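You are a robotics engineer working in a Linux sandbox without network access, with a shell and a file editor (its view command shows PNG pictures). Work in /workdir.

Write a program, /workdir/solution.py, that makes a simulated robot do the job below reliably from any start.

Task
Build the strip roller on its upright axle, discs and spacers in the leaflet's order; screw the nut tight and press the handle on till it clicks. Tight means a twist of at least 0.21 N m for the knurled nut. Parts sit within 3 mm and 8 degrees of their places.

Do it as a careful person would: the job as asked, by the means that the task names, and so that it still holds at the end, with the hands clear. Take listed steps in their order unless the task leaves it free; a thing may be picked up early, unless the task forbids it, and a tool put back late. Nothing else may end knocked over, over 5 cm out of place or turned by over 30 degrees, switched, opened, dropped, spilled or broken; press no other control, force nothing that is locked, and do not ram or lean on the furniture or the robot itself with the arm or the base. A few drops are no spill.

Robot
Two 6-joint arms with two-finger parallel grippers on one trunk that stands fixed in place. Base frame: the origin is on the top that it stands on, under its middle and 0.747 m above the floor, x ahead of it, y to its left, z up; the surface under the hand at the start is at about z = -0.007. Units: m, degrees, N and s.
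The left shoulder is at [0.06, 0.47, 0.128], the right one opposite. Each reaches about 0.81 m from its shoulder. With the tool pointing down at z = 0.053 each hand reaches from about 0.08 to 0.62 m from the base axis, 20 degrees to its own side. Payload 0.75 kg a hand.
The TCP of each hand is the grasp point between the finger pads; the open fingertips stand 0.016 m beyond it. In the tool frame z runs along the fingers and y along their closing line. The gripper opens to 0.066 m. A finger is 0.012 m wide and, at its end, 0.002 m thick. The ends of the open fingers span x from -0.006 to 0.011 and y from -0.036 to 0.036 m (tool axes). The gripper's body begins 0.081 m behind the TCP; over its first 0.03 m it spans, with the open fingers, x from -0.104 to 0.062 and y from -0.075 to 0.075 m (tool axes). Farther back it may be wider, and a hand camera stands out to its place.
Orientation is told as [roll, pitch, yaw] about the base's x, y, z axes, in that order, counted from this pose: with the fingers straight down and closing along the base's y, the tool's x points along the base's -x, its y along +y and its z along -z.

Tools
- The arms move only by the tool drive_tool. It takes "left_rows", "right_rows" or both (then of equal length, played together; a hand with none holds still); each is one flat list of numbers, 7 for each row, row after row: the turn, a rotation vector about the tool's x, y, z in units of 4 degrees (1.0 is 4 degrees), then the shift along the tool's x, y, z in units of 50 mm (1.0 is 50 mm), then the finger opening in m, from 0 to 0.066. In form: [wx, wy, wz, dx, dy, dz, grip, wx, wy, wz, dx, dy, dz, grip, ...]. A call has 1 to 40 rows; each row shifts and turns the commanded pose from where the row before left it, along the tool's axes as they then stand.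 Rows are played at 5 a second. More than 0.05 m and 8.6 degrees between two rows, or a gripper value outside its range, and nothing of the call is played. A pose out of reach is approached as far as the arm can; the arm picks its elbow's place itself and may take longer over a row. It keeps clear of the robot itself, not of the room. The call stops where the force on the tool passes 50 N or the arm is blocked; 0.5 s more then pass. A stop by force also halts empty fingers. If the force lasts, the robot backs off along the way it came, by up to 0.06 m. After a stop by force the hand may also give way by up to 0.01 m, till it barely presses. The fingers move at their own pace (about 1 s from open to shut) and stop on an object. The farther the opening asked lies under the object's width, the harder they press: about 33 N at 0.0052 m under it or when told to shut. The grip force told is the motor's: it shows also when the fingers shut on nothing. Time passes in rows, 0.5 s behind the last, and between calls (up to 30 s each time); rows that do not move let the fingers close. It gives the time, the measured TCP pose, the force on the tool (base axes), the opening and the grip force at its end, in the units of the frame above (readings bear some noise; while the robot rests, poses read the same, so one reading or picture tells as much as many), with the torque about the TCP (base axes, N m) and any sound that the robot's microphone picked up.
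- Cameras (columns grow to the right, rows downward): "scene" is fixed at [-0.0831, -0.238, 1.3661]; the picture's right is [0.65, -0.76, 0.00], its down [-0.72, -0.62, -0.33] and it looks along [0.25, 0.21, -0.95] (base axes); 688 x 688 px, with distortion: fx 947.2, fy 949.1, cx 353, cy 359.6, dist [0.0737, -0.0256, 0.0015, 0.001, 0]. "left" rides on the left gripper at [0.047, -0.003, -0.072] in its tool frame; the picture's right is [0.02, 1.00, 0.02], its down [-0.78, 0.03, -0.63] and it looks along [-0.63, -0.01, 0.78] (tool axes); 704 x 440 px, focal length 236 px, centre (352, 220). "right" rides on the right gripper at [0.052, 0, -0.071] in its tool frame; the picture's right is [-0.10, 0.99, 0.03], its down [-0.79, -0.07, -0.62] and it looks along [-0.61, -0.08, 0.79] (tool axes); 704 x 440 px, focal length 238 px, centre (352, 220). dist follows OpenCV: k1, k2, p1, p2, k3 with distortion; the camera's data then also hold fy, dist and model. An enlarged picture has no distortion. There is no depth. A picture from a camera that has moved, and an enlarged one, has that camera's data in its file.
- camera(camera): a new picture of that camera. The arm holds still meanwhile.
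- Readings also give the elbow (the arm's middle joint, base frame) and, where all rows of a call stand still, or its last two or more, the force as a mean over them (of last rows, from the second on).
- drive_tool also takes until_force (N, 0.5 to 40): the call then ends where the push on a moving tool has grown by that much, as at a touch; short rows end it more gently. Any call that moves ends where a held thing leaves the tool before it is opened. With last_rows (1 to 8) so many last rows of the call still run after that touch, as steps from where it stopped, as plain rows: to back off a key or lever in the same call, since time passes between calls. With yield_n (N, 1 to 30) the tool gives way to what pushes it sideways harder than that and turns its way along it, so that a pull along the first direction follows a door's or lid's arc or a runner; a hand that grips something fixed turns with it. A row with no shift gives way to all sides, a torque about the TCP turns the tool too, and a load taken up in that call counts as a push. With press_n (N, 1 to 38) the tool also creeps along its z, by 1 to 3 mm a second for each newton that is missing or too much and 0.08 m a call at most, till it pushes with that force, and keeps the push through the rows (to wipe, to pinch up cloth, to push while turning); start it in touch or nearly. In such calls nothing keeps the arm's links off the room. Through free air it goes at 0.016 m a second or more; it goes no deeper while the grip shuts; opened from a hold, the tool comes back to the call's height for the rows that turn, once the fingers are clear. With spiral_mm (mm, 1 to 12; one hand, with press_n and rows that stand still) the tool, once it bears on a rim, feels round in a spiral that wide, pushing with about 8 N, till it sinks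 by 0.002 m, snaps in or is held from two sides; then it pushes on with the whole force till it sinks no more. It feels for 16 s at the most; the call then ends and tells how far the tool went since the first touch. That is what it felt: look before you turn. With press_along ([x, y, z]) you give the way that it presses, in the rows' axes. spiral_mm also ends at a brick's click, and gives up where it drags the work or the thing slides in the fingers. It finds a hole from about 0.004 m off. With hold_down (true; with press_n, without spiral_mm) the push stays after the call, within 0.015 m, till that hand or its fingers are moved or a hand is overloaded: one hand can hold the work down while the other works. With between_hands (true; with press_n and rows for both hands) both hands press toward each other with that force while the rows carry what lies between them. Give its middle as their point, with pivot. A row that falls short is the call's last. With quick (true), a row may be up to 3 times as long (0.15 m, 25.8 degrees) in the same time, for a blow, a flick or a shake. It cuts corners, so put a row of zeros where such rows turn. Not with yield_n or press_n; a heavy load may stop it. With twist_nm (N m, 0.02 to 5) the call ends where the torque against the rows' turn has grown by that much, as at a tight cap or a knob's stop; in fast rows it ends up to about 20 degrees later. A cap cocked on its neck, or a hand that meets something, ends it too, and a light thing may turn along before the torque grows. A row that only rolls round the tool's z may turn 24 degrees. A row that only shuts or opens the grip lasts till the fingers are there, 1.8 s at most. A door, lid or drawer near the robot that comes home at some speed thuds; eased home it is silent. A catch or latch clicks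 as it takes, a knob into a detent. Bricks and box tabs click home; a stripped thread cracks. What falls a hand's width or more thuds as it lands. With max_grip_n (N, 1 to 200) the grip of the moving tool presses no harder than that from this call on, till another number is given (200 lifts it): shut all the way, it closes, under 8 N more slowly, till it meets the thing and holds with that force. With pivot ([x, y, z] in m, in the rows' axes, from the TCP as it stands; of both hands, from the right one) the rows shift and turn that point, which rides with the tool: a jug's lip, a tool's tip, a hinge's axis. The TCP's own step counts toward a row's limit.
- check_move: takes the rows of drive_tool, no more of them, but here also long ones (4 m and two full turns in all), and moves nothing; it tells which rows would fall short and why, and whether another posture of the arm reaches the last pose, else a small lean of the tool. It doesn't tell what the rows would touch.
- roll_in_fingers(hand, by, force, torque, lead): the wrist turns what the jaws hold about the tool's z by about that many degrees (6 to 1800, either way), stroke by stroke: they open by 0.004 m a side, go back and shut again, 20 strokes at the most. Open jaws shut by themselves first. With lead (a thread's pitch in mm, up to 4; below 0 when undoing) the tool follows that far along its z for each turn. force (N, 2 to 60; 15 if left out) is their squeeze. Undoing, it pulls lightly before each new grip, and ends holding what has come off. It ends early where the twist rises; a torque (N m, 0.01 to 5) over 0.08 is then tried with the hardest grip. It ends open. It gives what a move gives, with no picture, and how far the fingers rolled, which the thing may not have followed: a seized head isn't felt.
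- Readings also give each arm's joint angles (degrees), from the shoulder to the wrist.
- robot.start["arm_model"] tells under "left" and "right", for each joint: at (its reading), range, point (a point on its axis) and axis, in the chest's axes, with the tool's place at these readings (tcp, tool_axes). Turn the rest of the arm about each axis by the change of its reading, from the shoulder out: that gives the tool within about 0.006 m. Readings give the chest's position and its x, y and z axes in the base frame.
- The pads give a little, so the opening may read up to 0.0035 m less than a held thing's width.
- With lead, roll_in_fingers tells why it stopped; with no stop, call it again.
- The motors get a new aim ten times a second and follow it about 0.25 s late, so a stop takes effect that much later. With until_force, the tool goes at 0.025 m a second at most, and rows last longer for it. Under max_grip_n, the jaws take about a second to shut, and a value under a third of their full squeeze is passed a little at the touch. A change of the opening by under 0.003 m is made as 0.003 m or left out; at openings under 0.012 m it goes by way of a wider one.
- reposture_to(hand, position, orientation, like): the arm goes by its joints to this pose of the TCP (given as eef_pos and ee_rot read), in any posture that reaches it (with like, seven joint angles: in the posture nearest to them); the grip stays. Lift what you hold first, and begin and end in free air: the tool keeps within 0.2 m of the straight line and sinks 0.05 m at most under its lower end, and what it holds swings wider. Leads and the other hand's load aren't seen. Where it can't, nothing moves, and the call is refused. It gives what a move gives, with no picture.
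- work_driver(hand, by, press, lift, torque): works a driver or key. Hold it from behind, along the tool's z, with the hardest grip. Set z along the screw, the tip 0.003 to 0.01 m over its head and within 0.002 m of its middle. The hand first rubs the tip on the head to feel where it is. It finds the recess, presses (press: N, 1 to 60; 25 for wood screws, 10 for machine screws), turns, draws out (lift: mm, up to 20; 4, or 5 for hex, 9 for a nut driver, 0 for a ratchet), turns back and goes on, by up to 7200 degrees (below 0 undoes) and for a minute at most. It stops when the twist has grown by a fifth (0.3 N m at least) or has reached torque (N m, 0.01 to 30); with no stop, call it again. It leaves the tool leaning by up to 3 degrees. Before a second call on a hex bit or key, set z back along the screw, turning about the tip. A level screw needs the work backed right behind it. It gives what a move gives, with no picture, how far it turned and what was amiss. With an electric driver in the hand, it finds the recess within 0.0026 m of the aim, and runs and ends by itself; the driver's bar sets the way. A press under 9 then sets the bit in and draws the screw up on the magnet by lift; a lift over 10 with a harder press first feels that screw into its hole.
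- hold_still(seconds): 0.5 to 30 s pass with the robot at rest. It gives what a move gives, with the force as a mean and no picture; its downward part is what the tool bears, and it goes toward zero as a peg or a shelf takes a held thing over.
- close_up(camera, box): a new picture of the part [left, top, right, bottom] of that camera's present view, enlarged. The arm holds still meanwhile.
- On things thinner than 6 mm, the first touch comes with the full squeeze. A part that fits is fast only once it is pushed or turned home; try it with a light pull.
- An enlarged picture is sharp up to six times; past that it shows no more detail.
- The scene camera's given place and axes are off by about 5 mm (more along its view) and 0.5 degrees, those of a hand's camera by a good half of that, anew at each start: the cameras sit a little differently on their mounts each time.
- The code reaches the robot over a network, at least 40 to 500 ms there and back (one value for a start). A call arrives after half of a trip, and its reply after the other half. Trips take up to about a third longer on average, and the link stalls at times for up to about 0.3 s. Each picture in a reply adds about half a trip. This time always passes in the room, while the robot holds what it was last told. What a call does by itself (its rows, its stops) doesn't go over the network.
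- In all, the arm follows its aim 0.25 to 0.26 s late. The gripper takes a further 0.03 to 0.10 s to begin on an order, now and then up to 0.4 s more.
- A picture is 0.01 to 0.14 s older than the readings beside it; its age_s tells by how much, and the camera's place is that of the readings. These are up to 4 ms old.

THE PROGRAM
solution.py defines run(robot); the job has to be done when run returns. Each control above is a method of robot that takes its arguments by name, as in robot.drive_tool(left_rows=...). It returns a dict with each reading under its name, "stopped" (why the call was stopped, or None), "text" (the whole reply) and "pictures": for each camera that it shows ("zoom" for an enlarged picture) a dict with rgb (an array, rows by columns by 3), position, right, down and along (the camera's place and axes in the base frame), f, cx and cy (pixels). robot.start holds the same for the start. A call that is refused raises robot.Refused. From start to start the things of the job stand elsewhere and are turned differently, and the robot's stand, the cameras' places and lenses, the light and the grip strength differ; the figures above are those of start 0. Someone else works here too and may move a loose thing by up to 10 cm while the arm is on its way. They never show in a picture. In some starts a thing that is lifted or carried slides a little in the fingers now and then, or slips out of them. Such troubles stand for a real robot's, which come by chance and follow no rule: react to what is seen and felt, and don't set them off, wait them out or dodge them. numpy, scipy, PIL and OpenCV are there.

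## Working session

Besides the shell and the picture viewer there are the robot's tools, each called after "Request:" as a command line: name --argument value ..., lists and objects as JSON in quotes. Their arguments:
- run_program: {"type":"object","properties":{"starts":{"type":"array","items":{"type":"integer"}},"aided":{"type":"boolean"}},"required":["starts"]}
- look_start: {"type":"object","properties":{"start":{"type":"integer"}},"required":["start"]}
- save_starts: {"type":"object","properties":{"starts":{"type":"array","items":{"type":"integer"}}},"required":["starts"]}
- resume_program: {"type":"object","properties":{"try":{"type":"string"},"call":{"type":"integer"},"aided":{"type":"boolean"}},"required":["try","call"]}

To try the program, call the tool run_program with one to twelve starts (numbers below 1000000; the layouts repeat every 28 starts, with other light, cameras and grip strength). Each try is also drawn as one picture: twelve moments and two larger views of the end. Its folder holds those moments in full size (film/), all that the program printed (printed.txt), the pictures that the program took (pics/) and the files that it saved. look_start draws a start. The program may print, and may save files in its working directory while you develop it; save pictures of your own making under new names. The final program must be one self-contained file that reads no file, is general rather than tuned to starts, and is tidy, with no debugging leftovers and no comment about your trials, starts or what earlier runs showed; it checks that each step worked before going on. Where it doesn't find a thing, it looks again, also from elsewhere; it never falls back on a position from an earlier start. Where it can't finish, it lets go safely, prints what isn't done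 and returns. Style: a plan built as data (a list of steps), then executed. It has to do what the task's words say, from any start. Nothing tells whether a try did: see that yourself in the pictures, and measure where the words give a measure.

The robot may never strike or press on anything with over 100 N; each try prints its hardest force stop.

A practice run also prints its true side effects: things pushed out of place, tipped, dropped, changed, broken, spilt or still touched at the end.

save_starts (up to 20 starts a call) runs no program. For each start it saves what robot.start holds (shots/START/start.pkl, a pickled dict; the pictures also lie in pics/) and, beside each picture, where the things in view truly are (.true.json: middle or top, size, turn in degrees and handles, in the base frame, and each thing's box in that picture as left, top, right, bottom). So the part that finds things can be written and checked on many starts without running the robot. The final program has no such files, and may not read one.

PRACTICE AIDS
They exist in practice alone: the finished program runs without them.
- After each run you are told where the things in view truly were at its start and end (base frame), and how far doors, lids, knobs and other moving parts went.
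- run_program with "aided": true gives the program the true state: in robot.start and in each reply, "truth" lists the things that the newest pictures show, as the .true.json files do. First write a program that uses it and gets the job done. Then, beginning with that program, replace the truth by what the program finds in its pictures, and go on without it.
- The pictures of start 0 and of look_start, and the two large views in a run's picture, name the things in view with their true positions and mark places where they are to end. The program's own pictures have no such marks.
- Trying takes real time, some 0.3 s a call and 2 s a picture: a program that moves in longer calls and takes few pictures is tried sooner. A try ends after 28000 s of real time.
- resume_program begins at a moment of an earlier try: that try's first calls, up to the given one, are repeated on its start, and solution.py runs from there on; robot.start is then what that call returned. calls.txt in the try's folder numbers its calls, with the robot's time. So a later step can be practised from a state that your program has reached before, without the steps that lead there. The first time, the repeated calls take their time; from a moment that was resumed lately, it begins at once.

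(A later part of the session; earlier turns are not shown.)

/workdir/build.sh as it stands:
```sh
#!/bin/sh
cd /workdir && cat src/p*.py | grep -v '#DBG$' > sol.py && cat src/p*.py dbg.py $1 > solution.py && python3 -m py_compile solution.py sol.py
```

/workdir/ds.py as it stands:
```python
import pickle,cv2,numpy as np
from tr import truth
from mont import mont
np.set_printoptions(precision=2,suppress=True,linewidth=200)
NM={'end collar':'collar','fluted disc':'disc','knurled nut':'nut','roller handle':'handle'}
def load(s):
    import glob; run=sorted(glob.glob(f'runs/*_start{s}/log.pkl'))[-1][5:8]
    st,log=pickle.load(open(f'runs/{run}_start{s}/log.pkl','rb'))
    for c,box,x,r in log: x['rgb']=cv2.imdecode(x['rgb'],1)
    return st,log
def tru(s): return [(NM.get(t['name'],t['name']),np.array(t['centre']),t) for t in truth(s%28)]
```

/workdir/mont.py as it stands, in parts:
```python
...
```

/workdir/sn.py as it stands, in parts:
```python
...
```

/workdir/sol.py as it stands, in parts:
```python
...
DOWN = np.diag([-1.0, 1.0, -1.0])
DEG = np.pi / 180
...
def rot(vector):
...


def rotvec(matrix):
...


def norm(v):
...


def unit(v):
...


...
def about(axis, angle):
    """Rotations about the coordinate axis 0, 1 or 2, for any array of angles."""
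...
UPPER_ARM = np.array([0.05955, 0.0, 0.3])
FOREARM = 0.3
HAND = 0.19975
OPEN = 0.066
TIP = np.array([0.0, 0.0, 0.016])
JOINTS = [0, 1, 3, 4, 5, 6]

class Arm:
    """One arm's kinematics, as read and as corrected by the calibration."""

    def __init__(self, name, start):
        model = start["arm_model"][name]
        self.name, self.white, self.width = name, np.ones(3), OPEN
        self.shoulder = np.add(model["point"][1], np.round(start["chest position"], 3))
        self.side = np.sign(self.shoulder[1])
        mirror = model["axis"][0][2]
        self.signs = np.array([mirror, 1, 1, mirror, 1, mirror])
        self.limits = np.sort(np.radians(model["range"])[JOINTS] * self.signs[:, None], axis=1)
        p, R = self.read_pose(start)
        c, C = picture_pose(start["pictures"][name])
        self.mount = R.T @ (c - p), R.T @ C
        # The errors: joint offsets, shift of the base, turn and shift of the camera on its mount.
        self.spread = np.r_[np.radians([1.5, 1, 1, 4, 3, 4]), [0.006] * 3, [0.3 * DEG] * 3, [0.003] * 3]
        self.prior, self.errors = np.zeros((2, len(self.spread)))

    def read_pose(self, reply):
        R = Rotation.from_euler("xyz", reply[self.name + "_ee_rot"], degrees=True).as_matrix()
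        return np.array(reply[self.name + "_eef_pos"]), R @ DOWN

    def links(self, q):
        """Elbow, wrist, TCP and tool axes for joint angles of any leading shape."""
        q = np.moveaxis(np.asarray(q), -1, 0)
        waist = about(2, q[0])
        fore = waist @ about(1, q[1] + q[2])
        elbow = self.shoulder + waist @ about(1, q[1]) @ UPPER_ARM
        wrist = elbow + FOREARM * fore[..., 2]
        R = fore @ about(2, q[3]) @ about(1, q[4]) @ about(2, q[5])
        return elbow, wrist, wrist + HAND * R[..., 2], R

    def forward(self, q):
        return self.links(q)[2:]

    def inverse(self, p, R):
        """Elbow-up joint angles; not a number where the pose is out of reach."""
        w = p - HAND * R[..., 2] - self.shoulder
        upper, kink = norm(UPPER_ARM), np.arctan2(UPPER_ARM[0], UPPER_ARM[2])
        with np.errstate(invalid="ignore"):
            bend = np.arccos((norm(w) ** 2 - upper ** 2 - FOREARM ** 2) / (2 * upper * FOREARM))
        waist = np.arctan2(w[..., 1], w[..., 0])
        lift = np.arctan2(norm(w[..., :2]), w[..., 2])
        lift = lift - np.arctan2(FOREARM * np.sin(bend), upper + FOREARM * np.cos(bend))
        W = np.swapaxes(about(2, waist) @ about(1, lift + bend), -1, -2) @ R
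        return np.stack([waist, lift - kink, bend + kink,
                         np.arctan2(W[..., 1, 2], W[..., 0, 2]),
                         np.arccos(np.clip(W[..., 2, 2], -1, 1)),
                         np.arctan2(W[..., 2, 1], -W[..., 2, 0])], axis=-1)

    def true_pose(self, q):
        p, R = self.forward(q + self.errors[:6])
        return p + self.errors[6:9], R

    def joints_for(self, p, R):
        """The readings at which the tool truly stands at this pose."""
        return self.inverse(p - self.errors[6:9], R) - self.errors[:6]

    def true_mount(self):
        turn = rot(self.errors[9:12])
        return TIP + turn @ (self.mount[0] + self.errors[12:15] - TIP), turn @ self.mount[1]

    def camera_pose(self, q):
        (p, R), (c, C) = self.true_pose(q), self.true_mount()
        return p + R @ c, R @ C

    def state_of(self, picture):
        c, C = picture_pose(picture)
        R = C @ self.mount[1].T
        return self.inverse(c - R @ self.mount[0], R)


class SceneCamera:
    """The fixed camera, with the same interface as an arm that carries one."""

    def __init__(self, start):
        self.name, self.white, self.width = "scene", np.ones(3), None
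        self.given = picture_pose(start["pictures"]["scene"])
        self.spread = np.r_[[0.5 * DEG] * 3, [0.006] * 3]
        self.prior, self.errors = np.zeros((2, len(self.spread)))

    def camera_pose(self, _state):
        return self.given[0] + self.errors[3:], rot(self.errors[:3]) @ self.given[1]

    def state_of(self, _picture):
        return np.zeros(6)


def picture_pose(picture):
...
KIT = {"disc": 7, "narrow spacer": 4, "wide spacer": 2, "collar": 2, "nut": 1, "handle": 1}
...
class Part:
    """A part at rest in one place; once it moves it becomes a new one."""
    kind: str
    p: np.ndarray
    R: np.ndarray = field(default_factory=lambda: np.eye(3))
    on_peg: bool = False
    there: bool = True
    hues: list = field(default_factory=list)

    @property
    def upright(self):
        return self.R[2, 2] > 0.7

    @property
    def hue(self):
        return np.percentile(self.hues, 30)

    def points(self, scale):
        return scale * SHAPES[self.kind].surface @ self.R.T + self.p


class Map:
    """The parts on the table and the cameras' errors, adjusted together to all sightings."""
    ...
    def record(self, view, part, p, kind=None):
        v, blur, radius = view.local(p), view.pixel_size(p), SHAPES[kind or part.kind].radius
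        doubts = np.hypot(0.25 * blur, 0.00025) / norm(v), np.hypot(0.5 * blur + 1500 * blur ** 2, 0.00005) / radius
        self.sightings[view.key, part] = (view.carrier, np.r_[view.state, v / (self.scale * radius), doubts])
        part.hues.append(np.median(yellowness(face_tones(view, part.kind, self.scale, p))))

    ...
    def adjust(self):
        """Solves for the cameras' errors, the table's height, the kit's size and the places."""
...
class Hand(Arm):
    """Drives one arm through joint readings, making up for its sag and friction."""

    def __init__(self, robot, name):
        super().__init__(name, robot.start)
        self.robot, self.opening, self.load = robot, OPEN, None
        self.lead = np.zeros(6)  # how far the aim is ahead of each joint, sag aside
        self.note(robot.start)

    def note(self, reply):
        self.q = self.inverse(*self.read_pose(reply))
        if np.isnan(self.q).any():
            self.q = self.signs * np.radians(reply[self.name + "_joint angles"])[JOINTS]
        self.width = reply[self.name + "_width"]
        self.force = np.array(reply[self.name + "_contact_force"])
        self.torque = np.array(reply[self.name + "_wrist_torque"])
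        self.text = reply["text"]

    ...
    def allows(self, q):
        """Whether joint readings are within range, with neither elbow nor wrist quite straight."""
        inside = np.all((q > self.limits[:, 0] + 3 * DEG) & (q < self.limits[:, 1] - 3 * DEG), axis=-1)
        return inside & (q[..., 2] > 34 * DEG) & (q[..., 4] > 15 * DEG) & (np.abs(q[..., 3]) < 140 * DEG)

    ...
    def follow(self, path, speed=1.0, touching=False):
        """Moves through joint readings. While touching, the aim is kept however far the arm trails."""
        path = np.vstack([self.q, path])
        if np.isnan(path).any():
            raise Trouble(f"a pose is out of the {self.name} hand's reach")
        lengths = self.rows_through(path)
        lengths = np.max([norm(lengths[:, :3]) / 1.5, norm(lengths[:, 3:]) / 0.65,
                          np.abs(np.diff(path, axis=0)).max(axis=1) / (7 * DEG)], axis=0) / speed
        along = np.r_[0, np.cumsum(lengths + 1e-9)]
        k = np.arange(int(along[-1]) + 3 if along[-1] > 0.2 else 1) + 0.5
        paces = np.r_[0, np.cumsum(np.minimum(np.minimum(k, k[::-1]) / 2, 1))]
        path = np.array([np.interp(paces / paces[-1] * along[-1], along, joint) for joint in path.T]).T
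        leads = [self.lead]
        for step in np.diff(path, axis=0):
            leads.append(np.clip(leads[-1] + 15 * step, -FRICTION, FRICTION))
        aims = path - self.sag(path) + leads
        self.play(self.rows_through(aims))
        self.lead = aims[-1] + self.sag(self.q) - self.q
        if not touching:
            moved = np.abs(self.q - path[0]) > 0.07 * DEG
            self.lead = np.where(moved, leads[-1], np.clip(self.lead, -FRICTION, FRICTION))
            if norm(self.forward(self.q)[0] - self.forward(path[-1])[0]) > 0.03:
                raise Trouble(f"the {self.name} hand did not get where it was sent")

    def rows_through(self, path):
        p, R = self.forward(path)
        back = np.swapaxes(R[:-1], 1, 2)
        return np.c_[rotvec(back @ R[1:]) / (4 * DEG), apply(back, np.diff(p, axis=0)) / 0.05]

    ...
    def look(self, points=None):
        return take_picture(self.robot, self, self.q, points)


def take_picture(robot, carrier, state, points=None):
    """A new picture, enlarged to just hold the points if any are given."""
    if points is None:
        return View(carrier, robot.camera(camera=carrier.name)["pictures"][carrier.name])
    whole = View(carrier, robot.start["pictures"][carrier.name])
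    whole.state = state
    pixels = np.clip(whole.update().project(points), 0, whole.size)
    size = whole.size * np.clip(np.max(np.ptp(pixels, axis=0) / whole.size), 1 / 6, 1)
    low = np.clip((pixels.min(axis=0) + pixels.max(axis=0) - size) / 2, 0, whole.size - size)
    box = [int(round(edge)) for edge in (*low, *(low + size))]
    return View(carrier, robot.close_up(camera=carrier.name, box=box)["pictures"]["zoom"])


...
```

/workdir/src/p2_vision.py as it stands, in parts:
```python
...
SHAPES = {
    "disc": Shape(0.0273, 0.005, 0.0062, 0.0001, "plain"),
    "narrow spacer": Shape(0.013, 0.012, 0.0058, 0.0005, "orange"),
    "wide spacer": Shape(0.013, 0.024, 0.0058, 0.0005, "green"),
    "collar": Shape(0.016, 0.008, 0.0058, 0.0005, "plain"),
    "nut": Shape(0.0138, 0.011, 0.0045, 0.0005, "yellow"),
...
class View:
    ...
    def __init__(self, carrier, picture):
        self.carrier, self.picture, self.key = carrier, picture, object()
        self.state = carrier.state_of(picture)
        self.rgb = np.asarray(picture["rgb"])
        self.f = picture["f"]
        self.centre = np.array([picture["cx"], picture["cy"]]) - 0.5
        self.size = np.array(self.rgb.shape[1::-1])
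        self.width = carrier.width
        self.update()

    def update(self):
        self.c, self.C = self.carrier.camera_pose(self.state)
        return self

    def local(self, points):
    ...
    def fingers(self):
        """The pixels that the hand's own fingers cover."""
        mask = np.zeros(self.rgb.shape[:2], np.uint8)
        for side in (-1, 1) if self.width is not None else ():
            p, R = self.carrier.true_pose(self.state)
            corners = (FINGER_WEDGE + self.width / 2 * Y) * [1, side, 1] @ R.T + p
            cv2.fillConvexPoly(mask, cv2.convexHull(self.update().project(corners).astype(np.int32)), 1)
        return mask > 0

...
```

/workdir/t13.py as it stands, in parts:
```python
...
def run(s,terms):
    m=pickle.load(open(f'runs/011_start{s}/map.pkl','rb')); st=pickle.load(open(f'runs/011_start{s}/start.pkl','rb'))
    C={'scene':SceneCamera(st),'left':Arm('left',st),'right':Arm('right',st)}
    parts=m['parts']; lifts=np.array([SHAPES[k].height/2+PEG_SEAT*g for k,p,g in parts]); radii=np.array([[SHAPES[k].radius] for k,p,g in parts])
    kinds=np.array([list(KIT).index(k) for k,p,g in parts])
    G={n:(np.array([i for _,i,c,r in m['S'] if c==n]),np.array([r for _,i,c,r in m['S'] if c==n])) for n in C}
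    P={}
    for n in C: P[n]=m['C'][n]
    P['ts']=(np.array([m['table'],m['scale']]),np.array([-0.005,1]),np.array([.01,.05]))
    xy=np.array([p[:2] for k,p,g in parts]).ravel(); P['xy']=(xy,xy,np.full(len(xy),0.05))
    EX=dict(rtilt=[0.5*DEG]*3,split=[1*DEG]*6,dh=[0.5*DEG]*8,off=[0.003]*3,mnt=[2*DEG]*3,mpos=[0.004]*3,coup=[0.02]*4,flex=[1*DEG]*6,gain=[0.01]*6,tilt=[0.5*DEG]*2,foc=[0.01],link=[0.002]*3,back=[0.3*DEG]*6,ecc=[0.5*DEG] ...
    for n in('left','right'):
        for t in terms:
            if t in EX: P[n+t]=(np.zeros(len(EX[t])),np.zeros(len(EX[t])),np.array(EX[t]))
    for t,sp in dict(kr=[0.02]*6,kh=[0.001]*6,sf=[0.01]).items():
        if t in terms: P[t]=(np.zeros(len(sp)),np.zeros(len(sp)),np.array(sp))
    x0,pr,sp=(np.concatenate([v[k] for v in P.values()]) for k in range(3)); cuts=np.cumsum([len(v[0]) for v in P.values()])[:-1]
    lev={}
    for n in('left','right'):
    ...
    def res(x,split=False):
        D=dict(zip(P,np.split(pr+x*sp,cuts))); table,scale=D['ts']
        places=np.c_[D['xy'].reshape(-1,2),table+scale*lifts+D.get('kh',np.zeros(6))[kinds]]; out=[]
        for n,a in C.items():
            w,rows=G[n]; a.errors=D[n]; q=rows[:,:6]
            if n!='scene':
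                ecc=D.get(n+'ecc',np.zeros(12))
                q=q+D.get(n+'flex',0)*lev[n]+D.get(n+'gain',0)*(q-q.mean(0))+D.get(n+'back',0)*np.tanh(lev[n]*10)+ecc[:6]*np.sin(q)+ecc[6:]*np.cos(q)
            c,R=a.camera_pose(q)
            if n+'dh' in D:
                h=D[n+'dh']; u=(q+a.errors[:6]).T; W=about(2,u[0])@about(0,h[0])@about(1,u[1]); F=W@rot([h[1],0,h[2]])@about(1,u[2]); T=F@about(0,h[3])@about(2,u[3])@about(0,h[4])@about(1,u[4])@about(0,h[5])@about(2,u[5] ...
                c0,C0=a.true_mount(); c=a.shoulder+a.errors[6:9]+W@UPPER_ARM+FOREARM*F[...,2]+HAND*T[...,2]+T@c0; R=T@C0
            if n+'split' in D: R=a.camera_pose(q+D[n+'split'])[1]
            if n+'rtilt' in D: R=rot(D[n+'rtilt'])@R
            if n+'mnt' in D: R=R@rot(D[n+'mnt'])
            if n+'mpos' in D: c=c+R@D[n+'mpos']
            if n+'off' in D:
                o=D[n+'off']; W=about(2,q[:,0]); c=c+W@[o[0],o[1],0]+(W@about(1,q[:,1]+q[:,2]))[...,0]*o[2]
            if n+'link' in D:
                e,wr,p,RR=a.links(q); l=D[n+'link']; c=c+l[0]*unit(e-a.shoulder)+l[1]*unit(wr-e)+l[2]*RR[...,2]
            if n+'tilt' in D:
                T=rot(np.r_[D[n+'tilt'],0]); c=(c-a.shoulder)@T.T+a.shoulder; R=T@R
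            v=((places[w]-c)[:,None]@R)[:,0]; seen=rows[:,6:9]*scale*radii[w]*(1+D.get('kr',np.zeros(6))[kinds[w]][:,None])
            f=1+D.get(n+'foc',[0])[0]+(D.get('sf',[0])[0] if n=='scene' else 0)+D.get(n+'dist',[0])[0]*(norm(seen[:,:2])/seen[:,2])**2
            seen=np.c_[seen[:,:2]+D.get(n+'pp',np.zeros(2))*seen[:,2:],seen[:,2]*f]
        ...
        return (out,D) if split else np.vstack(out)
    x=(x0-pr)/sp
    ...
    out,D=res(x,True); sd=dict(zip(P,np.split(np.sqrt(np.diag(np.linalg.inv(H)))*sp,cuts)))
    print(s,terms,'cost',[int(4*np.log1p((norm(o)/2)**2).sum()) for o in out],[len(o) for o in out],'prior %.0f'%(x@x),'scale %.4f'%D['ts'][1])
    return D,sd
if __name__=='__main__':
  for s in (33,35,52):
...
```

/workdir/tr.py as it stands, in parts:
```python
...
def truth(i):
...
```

```bash
cd /workdir && python3 - <<'EOF'
s=open('t13.py').read()
s=s.replace("EX=dict(","EX=dict(ttilt=[0.5*DEG]*3,sh=[0.005]*3,")
s=s.replace("            if n+'dh' in D:","""            if 'lin' in terms and n!='scene':
                e=a.errors[:6]; p0,R0=a.forward(q); qq=q+e*('at' in terms); pa,Ra=a.forward(qq); pb,Rb=a.forward(qq+1e-3*e)
                T=rot(rotvec(Rb@np.swapaxes(Ra,1,2))*1e3)@R0; c0,C0=a.true_mount(); c=p0+(pb-pa)*1e3+a.errors[6:9]+T@c0; R=T@C0
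            if n+'sh' in D:
                p0,R0=a.forward(q); c,R=a.camera_pose(a.inverse(p0+D[n+'sh'],R0))
            if n+'ttilt' in D:
                T=rot(D[n+'ttilt']); p0=a.true_pose(q)[0]; c=(c-p0)@T.T+p0; R=T@R
            if n+'dh' in D:""")
open('t13.py','w').write(s)
EOF
cat > t14.py <<'EOF'
from t13 import *
for s in (33,35,52):
    for terms in (['rtilt'],['ttilt'],['tilt','ttilt'],['tilt','lin'],['tilt','lin','at'],['tilt','sh'],['sh'],['tilt','ttilt','flex'],['tilt','ttilt','back'],['tilt','ttilt','kh']):
        D,sd=run(s,terms)
        if len(terms)<3:
          for t in (terms):
            for k in D:
                if k in('left'+t,'right'+t) and 'lin' not in terms:
                    u=1e3 if t in('sh',) else 1/DEG
                    print('     ',k,D[k]*u,'+-',sd[k]*u, D[k[:-len(t)]][6:9]*1e3)
EOF
export OMP_NUM_THREADS=1 OPENBLAS_NUM_THREADS=1; time python3 t14.py
```

```text
33 ['rtilt'] cost [22, 165, 403] [24, 195, 251] prior 20 scale 0.9852
      leftrtilt [-0.09 -0.07 -0.02] +- [0.03 0.03 0.04] [-1.15  1.37  0.49]
      rightrtilt [-0.57 -0.55  0.03] +- [0.02 0.03 0.03] [7.05 3.01 1.53]
33 ['ttilt'] cost [23, 165, 448] [24, 195, 251] prior 20 scale 0.9856
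      leftttilt [-0.06 -0.1  -0.05] +- [0.03 0.04 0.04] [-1.35  1.47  0.4 ]
      rightttilt [-0.55 -0.51  0.05] +- [0.03 0.03 0.04] [7.7  2.5  1.71]
33 ['tilt', 'ttilt'] cost [18, 118, 283] [24, 195, 251] prior 21 scale 0.9812
      lefttilt [-0.32  0.13] +- [0.06 0.05] [-1.4   1.13  0.03]
      righttilt [-0.36 -0.42] +- [0.05 0.04] [8.04 2.64 1.38]
      leftttilt [ 0.06 -0.25 -0.13] +- [0.04 0.04 0.04] [-1.4   1.13  0.03]
      rightttilt [-0.34 -0.22 -0.12] +- [0.03 0.03 0.04] [8.04 2.64 1.38]
33 ['tilt', 'lin'] cost [19, 140, 517] [24, 195, 251] prior 31 scale 0.9818
33 ['tilt', 'lin', 'at'] cost [17, 161, 569] [24, 195, 251] prior 44 scale 0.9793
33 ['tilt', 'sh'] cost [19, 112, 221] [24, 195, 251] prior 25 scale 0.9831
      lefttilt [-0.42 -0.04] +- [0.05 0.03] [ 1.98 -0.48 -0.53]
      righttilt [-0.42 -0.49] +- [0.04 0.04] [ 2.04 -0.79  0.92]
      leftsh [-3.91  5.8   1.4 ] +- [1.11 1.32 1.12] [ 1.98 -0.48 -0.53]
      rightsh [7.88 6.86 1.69] +- [0.54 0.77 0.56] [ 2.04 -0.79  0.92]
33 ['sh'] cost [25, 187, 478] [24, 195, 251] prior 27 scale 0.9862
      leftsh [-2.94  1.68  1.55] +- [1.21 1.34 1.16] [1.34 4.17 0.25]
      rightsh [ 7.63 11.88  4.19] +- [0.63 0.77 0.63] [ 3.24 -5.93  0.74]
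33 ['tilt', 'ttilt', 'flex'] cost [18, 117, 274] [24, 195, 251] prior 22 scale 0.9817
33 ['tilt', 'ttilt', 'back'] cost [18, 116, 277] [24, 195, 251] prior 21 scale 0.9809
33 ['tilt', 'ttilt', 'kh'] cost [17, 112, 275] [24, 195, 251] prior 21 scale 0.9824
35 ['rtilt'] cost [5, 220, 155] [13, 201, 228] prior 8 scale 0.9290
      leftrtilt [-0.02  0.29  0.09] +- [0.03 0.03 0.03] [ 0.67 -0.13  0.89]
      rightrtilt [ 0.05  0.03 -0.04] +- [0.02 0.03 0.03] [-4.65 -2.43  1.99]
35 ['ttilt'] cost [5, 223, 157] [13, 201, 228] prior 8 scale 0.9291
      leftttilt [-0.    0.27  0.1 ] +- [0.03 0.03 0.04] [ 0.52 -0.21  0.89]
      rightttilt [ 0.05  0.03 -0.05] +- [0.02 0.03 0.03] [-4.61 -2.32  1.98]
35 ['tilt', 'ttilt'] cost [3, 112, 143] [13, 201, 228] prior 10 scale 0.9278
      lefttilt [-0.01  0.65] +- [0.05 0.06] [ 0.64 -0.41  1.81]
      righttilt [-0.04  0.14] +- [0.05 0.05] [-4.85 -2.16  1.8 ]
      leftttilt [0.08 0.02 0.01] +- [0.03 0.04 0.03] [ 0.64 -0.41  1.81]
      rightttilt [ 0.06 -0.03 -0.05] +- [0.03 0.04 0.03] [-4.85 -2.16  1.8 ]
35 ['tilt', 'lin'] cost [3, 124, 150] [13, 201, 228] prior 11 scale 0.9279
35 ['tilt', 'lin', 'at'] cost [3, 123, 152] [13, 201, 228] prior 11 scale 0.9279
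35 ['tilt', 'sh'] cost [3, 119, 148] [13, 201, 228] prior 12 scale 0.9280
      lefttilt [0.07 0.7 ] +- [0.05 0.04] [ 1.54 -1.28  1.03]
      righttilt [0.03 0.09] +- [0.04 0.04] [-4.54 -2.59  3.33]
      leftsh [-2.93  1.84  0.08] +- [1.73 2.55 2.55] [ 1.54 -1.28  1.03]
      rightsh [-1.28  1.45 -2.5 ] +- [1.8  2.22 2.33] [-4.54 -2.59  3.33]
35 ['sh'] cost [5, 259, 165] [13, 201, 228] prior 9 scale 0.9288
      leftsh [-3.57  1.88  2.72] +- [1.88 2.37 2.72] [ 1.16 -1.78 -2.22]
      rightsh [-1.94  0.65 -0.59] +- [1.72 1.94 2.32] [-3.66 -2.16  3.64]
35 ['tilt', 'ttilt', 'flex'] cost [3, 111, 141] [13, 201, 228] prior 11 scale 0.9274
35 ['tilt', 'ttilt', 'back'] cost [3, 111, 139] [13, 201, 228] prior 10 scale 0.9275
35 ['tilt', 'ttilt', 'kh'] cost [3, 101, 129] [13, 201, 228] prior 11 scale 0.9281
52 ['rtilt'] cost [3, 206, 326] [16, 218, 171] prior 12 scale 1.0399
      leftrtilt [-0.06 -0.02 -0.06] +- [0.02 0.03 0.03] [-0.44  1.58  1.05]
      rightrtilt [-0.06  0.15  0.04] +- [0.03 0.04 0.05] [ 4.03 -1.63  2.46]
52 ['ttilt'] cost [3, 209, 325] [16, 218, 171] prior 12 scale 1.0399
      leftttilt [-0.06  0.   -0.04] +- [0.02 0.03 0.04] [-0.36  1.59  1.14]
      rightttilt [-0.07  0.15  0.04] +- [0.03 0.04 0.05] [ 3.84 -1.65  2.51]
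52 ['tilt', 'ttilt'] cost [3, 191, 277] [16, 218, 171] prior 14 scale 1.0394
      lefttilt [0.06 0.3 ] +- [0.06 0.06] [-0.31  1.45  1.87]
      righttilt [0.01 0.41] +- [0.07 0.06] [ 3.43 -1.56  3.22]
      leftttilt [-0.09 -0.08 -0.06] +- [0.03 0.04 0.04] [-0.31  1.45  1.87]
      rightttilt [-0.09 -0.06  0.12] +- [0.04 0.05 0.05] [ 3.43 -1.56  3.22]
52 ['tilt', 'lin'] cost [4, 222, 335] [16, 218, 171] prior 15 scale 1.0389
52 ['tilt', 'lin', 'at'] cost [3, 193, 262] [16, 218, 171] prior 14 scale 1.0397
52 ['tilt', 'sh'] cost [3, 173, 216] [16, 218, 171] prior 21 scale 1.0399
      lefttilt [-0.13  0.13] +- [0.05 0.05] [-0.72 -1.69  1.69]
      righttilt [-0.01  0.41] +- [0.05 0.05] [-1.02  2.68  2.1 ]
      leftsh [7.51 2.21 0.22] +- [1.4  1.86 1.72] [-0.72 -1.69  1.69]
      rightsh [10.6  -5.48  1.58] +- [1.64 1.37 1.2 ] [-1.02  2.68  2.1 ]
52 ['sh'] cost [4, 184, 282] [16, 218, 171] prior 21 scale 1.0414
      leftsh [7.37 1.96 0.51] +- [1.34 1.74 1.69] [-0.08 -0.81  1.41]
      rightsh [13.21 -2.53  2.13] +- [1.61 1.33 1.27] [-2.59  0.65  0.9 ]
52 ['tilt', 'ttilt', 'flex'] cost [3, 183, 248] [16, 218, 171] prior 13 scale 1.0387
52 ['tilt', 'ttilt', 'back'] cost [3, 192, 254] [16, 218, 171] prior 14 scale 1.0389
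52 ['tilt', 'ttilt', 'kh'] cost [3, 184, 272] [16, 218, 171] prior 14 scale 1.0391
real	0m12.916s
user	0m12.817s
sys	0m0.096s
```

```bash
cd /workdir && cat > t15.py <<'EOF'
from sn import *
from ds import load
for s in (33,35,52):
    st,log=load(s)
    for n in('left','right'):
        a=Arm(n,st); D=[]
        for m,box,x,r in log:
            if m==n and r and n+'_eef_pos' in r:
                p,R=a.read_pose(r); q=a.signs*np.radians(r[n+'_joint angles'])[JOINTS]; p1,R1=a.forward(q)
                D.append(np.r_[(p-p1)*1e3,rotvec(R@R1.T)/DEG,(a.inverse(p,R)-q)/DEG])
        print(s,n,a.shoulder*1e3,np.mean(D,0),'\n     ',np.std(D,0))
print(st['arm_model']['left'],st['chest position'],st['chest axes'])
EOF
python3 t15.py
python3 - <<'EOF'
s=open('/workdir/t13.py').read()
s=s.replace("EX=dict(","EX=dict(pre=[0.5*DEG]*2,")
s=s.replace("c,R=a.camera_pose(a.inverse(p0+D[n+'sh'],R0))","T=rot(np.r_[D.get(n+'pre',[0,0]),0]); a.errors=a.errors*np.r_[[1]*6,['nopost' not in terms]*3,[1]*6]; c,R=a.camera_pose(a.inverse((p0-a.shoulder)@T.T+a.shoulder+D[n+'sh'],T@R0))")
open('/workdir/t13.py','w').write(s)
EOF
cat > t14.py <<'EOF'
from t13 import *
for s in (33,35,52):
    for terms in (['sh','tilt','nopost'],['sh','pre','nopost'],['sh','pre'],['sh','pre','nopost','kh'],['sh','pre','nopost','kh','flex'],['sh','pre','nopost','kh','back'],['sh','pre','nopost','kh','gain'],['sh','pre','nopost','kh','link'],['sh','pre','nopost','kh','kr']):
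        D,sd=run(s,terms)
        if len(terms)==4: print(*[np.r_[D[n][:6]/DEG,D[n+'sh']*1e3,D[n+'pre']/DEG] for n in('left','right')],D['kh']*1e3,D['ts']*1e3,sep='\n')
        if 'kr' in terms: print(D['kr']*100,D['kh']*1e3)
EOF
export OMP_NUM_THREADS=1 OPENBLAS_NUM_THREADS=1; time python3 t14.py
```

```text
33 left [ 60. 470. 128.] [ 0.19 -0.1  -0.1  -0.01 -0.05  0.05 -0.01  0.01  0.01  0.03 -0.04 -0.05] 
      [0.23 0.2  0.2  0.05 0.08 0.05 0.03 0.03 0.06 0.06 0.06 0.02]
33 right [  60. -470.  128.] [ 0.07 -0.02  0.26  0.08 -0.08 -0.05  0.   -0.07  0.02 -0.01 -0.08  0.05] 
      [0.09 0.14 0.12 0.06 0.05 0.05 0.01 0.03 0.04 0.03 0.04 0.06]
35 left [ 60. 470. 128.] [ 0.09  0.06  0.06 -0.01 -0.02  0.03  0.   -0.   -0.    0.01 -0.01 -0.03] 
      [0.22 0.23 0.34 0.05 0.04 0.05 0.04 0.04 0.07 0.04 0.06 0.05]
35 right [  60. -470.  128.] [-0.02  0.04  0.02  0.03 -0.   -0.05 -0.   -0.01  0.01  0.01 -0.03  0.06] 
      [0.19 0.26 0.24 0.04 0.04 0.07 0.04 0.04 0.07 0.04 0.06 0.05]
52 left [ 60. 470. 128.] [ 0.04 -0.03  0.11 -0.06 -0.03  0.04  0.01 -0.02  0.01 -0.02 -0.05 -0.03] 
      [0.19 0.14 0.24 0.05 0.04 0.05 0.04 0.04 0.05 0.06 0.04 0.05]
52 right [  60. -470.  128.] [ 0.06  0.04  0.16  0.04 -0.04 -0.04 -0.01 -0.01 -0.01  0.01 -0.05  0.04] 
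      [0.24 0.2  0.25 0.06 0.06 0.05 0.04 0.04 0.04 0.05 0.05 0.05]
{'at': [29.58, -0.1, 0.0, 80.94, -0.03, 100.36, 29.46], 'range': [[-175.0, 175.0], [-104.0, 70.0], [0.0, 0.0], [2.0, 178.0], [-175.0, 175.0], [-105.0, 126.0], [-175.0, 175.0]], 'point': [[0.06, 0.47, -0.048], [0.06, 0.47, 0.0], [0.06, 0.47, 0.0], [0.1113, 0.4409, 0.3001], [0.2831, 0.3434, 0.3319], [0.3689, 0.2947, 0.3479], [0.367, 0.2958, 0.2431]], 'axis': [[0.0, 0.0, -1.0], [0.4936, 0.8697, 0.0], [0.0, 0.0, 0.0], [0.4936, 0.8697, 0.0], [-0.8586, 0.4873, -0.1591], [0.4935, 0.8697, 0.0005], [0.018, -0.0108, 0.9998]], 'slides': [False, False, False, False, False, False, False], 'tcp': [0.3654, 0.2968, 0.1482], 'tool_axes': [[-0.9999, 0.0011, 0.0172], [0.0013, 0.9999, 0.0108], [-0.0172, 0.0108, -0.9998]]} [-0.0001, -0.0001, 0.1279] [[1.0, 0.0, 0.0], [0.0, 1.0, 0.0], [0.0, 0.0, 1.0]]
33 ['sh', 'tilt', 'nopost'] cost [19, 113, 221] [24, 195, 251] prior 25 scale 0.9833
33 ['sh', 'pre', 'nopost'] cost [19, 114, 214] [24, 195, 251] prior 24 scale 0.9831
33 ['sh', 'pre'] cost [19, 113, 214] [24, 195, 251] prior 24 scale 0.9829
33 ['sh', 'pre', 'nopost', 'kh'] cost [17, 106, 211] [24, 195, 251] prior 25 scale 0.9834
[ 1.34  0.44 -0.78 -4.12 -0.39 -1.91 -3.66  4.01  0.4  -0.41 -0.01]
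[ 2.48  0.25  0.41 -7.14  1.56 -2.73 10.04  4.79  2.1  -0.46 -0.48]
[-0.09  0.21  0.19 -0.22 -0.08  0.  ]
[ -5.03 983.43]
33 ['sh', 'pre', 'nopost', 'kh', 'flex'] cost [18, 100, 201] [24, 195, 251] prior 25 scale 0.9837
33 ['sh', 'pre', 'nopost', 'kh', 'back'] cost [17, 104, 210] [24, 195, 251] prior 26 scale 0.9834
33 ['sh', 'pre', 'nopost', 'kh', 'gain'] cost [18, 100, 200] [24, 195, 251] prior 25 scale 0.9840
33 ['sh', 'pre', 'nopost', 'kh', 'link'] cost [17, 106, 207] [24, 195, 251] prior 25 scale 0.9830
33 ['sh', 'pre', 'nopost', 'kh', 'kr'] cost [15, 104, 209] [24, 195, 251] prior 25 scale 0.9812
[-0.81  0.36  0.52 -1.13  0.71  0.  ] [-0.07  0.2   0.2  -0.24 -0.09  0.  ]
35 ['sh', 'tilt', 'nopost'] cost [3, 119, 149] [13, 201, 228] prior 14 scale 0.9280
35 ['sh', 'pre', 'nopost'] cost [3, 119, 149] [13, 201, 228] prior 15 scale 0.9280
35 ['sh', 'pre'] cost [3, 119, 147] [13, 201, 228] prior 13 scale 0.9280
35 ['sh', 'pre', 'nopost', 'kh'] cost [3, 107, 133] [13, 201, 228] prior 15 scale 0.9283
[ 0.65 -0.79 -0.01 -1.14 -1.12 -1.49 -4.76  2.23 -1.23  0.02  0.69]
[ 0.12 -0.01 -0.15  0.5  -1.77  0.48 -2.63  0.62 -0.65 -0.03  0.08]
[-0.22  0.33  0.12 -0.39  0.14  0.  ]
[ -6.36 928.26]
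35 ['sh', 'pre', 'nopost', 'kh', 'flex'] cost [3, 101, 130] [13, 201, 228] prior 13 scale 0.9278
35 ['sh', 'pre', 'nopost', 'kh', 'back'] cost [3, 106, 126] [13, 201, 228] prior 14 scale 0.9281
35 ['sh', 'pre', 'nopost', 'kh', 'gain'] cost [3, 101, 128] [13, 201, 228] prior 13 scale 0.9272
35 ['sh', 'pre', 'nopost', 'kh', 'link'] cost [3, 106, 133] [13, 201, 228] prior 15 scale 0.9293
35 ['sh', 'pre', 'nopost', 'kh', 'kr'] cost [3, 108, 130] [13, 201, 228] prior 15 scale 0.9283
[-1.08  0.09  0.09 -0.37  0.25  0.  ] [-0.21  0.34  0.12 -0.39  0.13  0.  ]
52 ['sh', 'tilt', 'nopost'] cost [4, 175, 218] [16, 218, 171] prior 21 scale 1.0398
52 ['sh', 'pre', 'nopost'] cost [4, 174, 217] [16, 218, 171] prior 19 scale 1.0399
52 ['sh', 'pre'] cost [3, 173, 216] [16, 218, 171] prior 19 scale 1.0399
52 ['sh', 'pre', 'nopost', 'kh'] cost [3, 161, 213] [16, 218, 171] prior 20 scale 1.0399
[ 0.16 -0.03 -0.03 -0.48  2.25  1.87  7.78 -0.99 -1.17 -0.19  0.13]
[-0.7  -0.65  0.64  2.64  1.88  0.77  9.62 -4.44  1.08 -0.04  0.4 ]
[-0.26  0.22  0.17 -0.21  0.06  0.  ]
[  -6.72 1039.86]
52 ['sh', 'pre', 'nopost', 'kh', 'flex'] cost [3, 148, 197] [16, 218, 171] prior 19 scale 1.0393
52 ['sh', 'pre', 'nopost', 'kh', 'back'] cost [3, 160, 205] [16, 218, 171] prior 21 scale 1.0397
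52 ['sh', 'pre', 'nopost', 'kh', 'gain'] cost [3, 145, 192] [16, 218, 171] prior 20 scale 1.0397
52 ['sh', 'pre', 'nopost', 'kh', 'link'] cost [3, 159, 208] [16, 218, 171] prior 20 scale 1.0425
52 ['sh', 'pre', 'nopost', 'kh', 'kr'] cost [3, 159, 212] [16, 218, 171] prior 20 scale 1.0396
[ 0.36 -0.26  0.09  0.52  0.05  0.  ] [-0.26  0.23  0.18 -0.21  0.05  0.  ]
real	0m18.487s
user	0m18.387s
sys	0m0.096s
```

```bash
cd /workdir && cp -r src src_ctx2 && cp sol.py sol_old.py && python3 - <<'EOF'
import re
def sub(f,a,b,n=1):
    s=open(f).read(); assert a in s,(f,a); open(f,'w').write(s.replace(a,b) if n==0 else s.replace(a,b,n))
f='src/p1_kinematics.py'
s=open(f).read()
i=s.index('class Arm:'); j=s.index('class SceneCamera:')
s=s[:i]+'''class Arm:
    """One arm's true kinematics, and how its readings differ from them."""

    def __init__(self, name, start):
        model = start["arm_model"][name]
        self.name, self.white, self.width = name, np.ones(3), OPEN
        self.shoulder = np.add(model["point"][1], np.round(start["chest position"], 3))
        self.side = np.sign(self.shoulder[1])
        mirror = model["axis"][0][2]
        self.limits = np.sort(np.radians(model["range"])[JOINTS].T * [mirror, 1, 1, mirror, 1, mirror], axis=0)
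        p, R = self.read_pose(start)
        c, C = picture_pose(start["pictures"][name])
        self.mount = R.T @ (c - p), R.T @ C
        # The errors: joint offsets, shift and tilt of the base, turn and shift of the camera on its mount.
        self.spread = np.r_[np.radians([1.5, 1, 1, 4, 3, 4]), 0.006, 0.006, 0.002, [0.5 * DEG] * 2,
                            [0.3 * DEG] * 3, [0.003] * 3]
        self.prior, self.errors = np.zeros((2, len(self.spread)))

    def read_pose(self, reply):
        R = Rotation.from_euler("xyz", reply[self.name + "_ee_rot"], degrees=True).as_matrix()
        return np.array(reply[self.name + "_eef_pos"]), R @ DOWN

    def links(self, q):
        """Elbow, wrist, TCP and tool axes for joint angles of any leading shape."""
        q = np.moveaxis(np.asarray(q), -1, 0)
        waist = about(2, q[0])
        fore = waist @ about(1, q[1] + q[2])
        elbow = self.shoulder + waist @ about(1, q[1]) @ UPPER_ARM
        wrist = elbow + FOREARM * fore[..., 2]
        R = fore @ about(2, q[3]) @ about(1, q[4]) @ about(2, q[5])
        return elbow, wrist, wrist + HAND * R[..., 2], R

    def forward(self, q):
        return self.links(q)[2:]

    def inverse(self, p, R):
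        """Elbow-up joint angles; those of a stretched arm where the pose is out of reach."""
        w = p - HAND * R[..., 2] - self.shoulder
        upper, kink = norm(UPPER_ARM), np.arctan2(UPPER_ARM[0], UPPER_ARM[2])
        bend = np.arccos(np.clip((norm(w) ** 2 - upper ** 2 - FOREARM ** 2) / (2 * upper * FOREARM), -1, 1))
        waist = np.arctan2(w[..., 1], w[..., 0])
        lift = np.arctan2(norm(w[..., :2]), w[..., 2])
        lift = lift - np.arctan2(FOREARM * np.sin(bend), upper + FOREARM * np.cos(bend))
        W = np.swapaxes(about(2, waist) @ about(1, lift + bend), -1, -2) @ R
        return np.stack([waist, lift - kink, bend + kink,
                         np.arctan2(W[..., 1, 2], W[..., 0, 2]),
                         np.arccos(np.clip(W[..., 2, 2], -1, 1)),
                         np.arctan2(W[..., 2, 1], -W[..., 2, 0])], axis=-1)

    def joints_at(self, reading):
        """The true joint angles at a pose read as position and rotation vector."""
        tilt = rot(np.r_[self.errors[9:11], 0])
        p = (reading[..., :3] - self.shoulder) @ tilt.T + self.shoulder + self.errors[6:9]
        return self.inverse(p, tilt @ rot(reading[..., 3:])) + self.errors[:6]

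    def as_read(self, q):
        """The pose that is read at true joint angles."""
        tilt = rot(np.r_[self.errors[9:11], 0])
        p, R = self.forward(q - self.errors[:6])
        return (p - self.shoulder - self.errors[6:9]) @ tilt + self.shoulder, tilt.T @ R

    def true_mount(self):
        turn = rot(self.errors[-6:-3])
        return TIP + turn @ (self.mount[0] + self.errors[-3:] - TIP), turn @ self.mount[1]

    def camera_pose(self, reading):
        (p, R), (c, C) = self.forward(self.joints_at(reading)), self.true_mount()
        return p + R @ c, R @ C

    def reading_of(self, picture):
        c, C = picture_pose(picture)
        R = C @ self.mount[1].T
        return np.r_[c - R @ self.mount[0], rotvec(R)]


'''+s[j:].replace('_state','_reading').replace('state_of','reading_of')
open(f,'w').write(s)
f='src/p2_vision.py'
sub(f,'self.state = carrier.state_of(picture)','self.reading = carrier.reading_of(picture)')
sub(f,'''        self.c, self.C = self.carrier.camera_pose(self.state)
        return self
''','''        self.c, self.C = self.carrier.camera_pose(self.reading)
        return self

    @property
    def tool(self):
        return self.carrier.forward(self.carrier.joints_at(self.reading))
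''')
sub(f,'self.carrier.true_pose(self.state)','self.tool',0)
sub('src/p3_map.py','view.state','view.reading')
f='src/p5_motion.py'
sub(f,'''        self.q = self.inverse(*self.read_pose(reply))
        if np.isnan(self.q).any():
            self.q = self.signs * np.radians(reply[self.name + "_joint angles"])[JOINTS]
''','''        p, R = self.read_pose(reply)
        self.reading = np.r_[p, rotvec(R)]
''')
sub(f,'''    @property
    def pose(self):
        return self.true_pose(self.q)
''','''    @property
    def q(self):
        return self.joints_at(self.reading)

    @property
    def pose(self):
        return self.forward(self.q)
''')
sub(f,'inside = np.all((q > self.limits[:, 0] + 3 * DEG) & (q < self.limits[:, 1] - 3 * DEG), axis=-1)','''margin = 3 * DEG + np.abs(self.errors[:6])
        inside = np.all((q > self.limits[0] + margin) & (q < self.limits[1] - margin), axis=-1)''')
sub(f,'if np.isnan(path).any():','if path[1:, 2].min() < 20 * DEG:')
sub(f,'p, R = self.forward(path)\n','p, R = self.as_read(path)\n')
sub(f,'take_picture(self.robot, self, self.q, points)','take_picture(self.robot, self, self.reading, points)')
sub(f,'carrier, state, points','carrier, reading, points')
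sub(f,'whole.state = state','whole.reading = reading')
for f in('src/p5_motion.py','src/p6_job.py'):
    s=open(f).read().replace('true_pose','forward').replace('joints_for','inverse').replace('oint readings','oint angles').replace('[12:]','[-3:]'); open(f,'w').write(s)
EOF
./build.sh
cat > t16.py <<'EOF'
from sn import *
def remap(s,close):
    m=pickle.load(open(f'runs/011_start{s}/map.pkl','rb')); st=pickle.load(open(f'runs/011_start{s}/start.pkl','rb'))
    C={'scene':SceneCamera(st),'left':Arm('left',st),'right':Arm('right',st)}
    M=Map(list(C.values())); M.parts=[Part(k,p,on_peg=g) for k,p,g in m['parts']]; M.scale=m['scale']; rest=[]
    for n in('left','right'):
        C[n].prior[-3:]=C[n].errors[-3:]=m['C'][n][1][-3:]; C[n].spread[-3:]=0.0004
    for k,i,c,row in m['S']:
        row=row.copy(); far=True
        if c!='scene':
            p,R=C[c].forward(row[:6]); row[:6]=np.r_[p,rotvec(R)]; far=p[2]>0.31
        if far or close: M.sightings[k,M.parts[i]]=(C[c],row)
        if not far: rest.append((M.parts[i],C[c],row))
    M.adjust(); M.adjust()
    return M,C,rest
if __name__=='__main__':
  from tr import truth
  for s in (33,35,52):
    for close in(0,1):
        M,C,rest=remap(s,close); E=[]
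        for part,c,row in rest:
            v=row[6:9]*M.scale*SHAPES[part.kind].radius; cc,CC=c.camera_pose(row[:6])
            if norm(v)<0.2: e=cc+CC@v-part.p; r=unit(CC@v); E.append([norm(np.cross(e,r))*1e3,e@r*1e3,list(KIT).index(part.kind)])
        E=np.array(E); T=np.array([t['centre'] for t in truth(s%28)]); P=np.array([p.p for p in M.parts]); d,k=cKDTree(T).query(P); D=(P-T[k])[d<0.015]*1e3
        print(s,close,'scale %.4f'%M.scale,'across',np.percentile(E[:,0],[50,90,100]),'along by kind',np.array([np.median(E[E[:,2]==k,1]) for k in range(5)]),'vs truth',D.mean(0),D.std(0))
    print({t['name']:t['size'] for t in truth(s%28)}.get('collar'), set(tuple(t['size']) for t in truth(s%28) if 'disc' in t['name']))
EOF
python3 t16.py
```

```text
33 0 scale 0.9748 across [1.33 2.33 2.59] along by kind [-3.79 -2.29 -2.88  0.89 -0.86] vs truth [ 4.26  1.08 -0.7 ] [1.08 1.09 0.24]
33 1 scale 0.9834 across [0.28 0.58 1.12] along by kind [-1.26 -0.54 -0.66  3.05  1.01] vs truth [1.25 0.86 0.71] [0.52 0.95 0.58]
None {(0.055, 0.055, 0.005)}
35 0 scale 0.9203 across [0.7  3.17 3.67] along by kind [-2.48 -1.71 -0.82  1.   -2.27] vs truth [4.51 0.54 0.45] [0.44 0.64 0.33]
35 1 scale 0.9284 across [0.19 0.33 0.59] along by kind [-0.33  0.83  0.02  2.89 -0.2 ] vs truth [ 0.35  2.91 -0.  ] [1.51 0.66 0.28]
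None {(0.052, 0.052, 0.005)}
52 0 scale 1.0400 across [1.97 4.91 8.13] along by kind [-1.42  0.51  1.94 -0.63  1.41] vs truth [ 3.81  0.47 -1.48] [0.77 0.96 0.29]
52 1 scale 1.0396 across [0.25 0.59 0.96] along by kind [-3.73  1.75  2.44  0.38  0.42] vs truth [ 0.3  -1.74  0.72] [0.35 0.38 0.29]
None {(0.058, 0.058, 0.005)}
```

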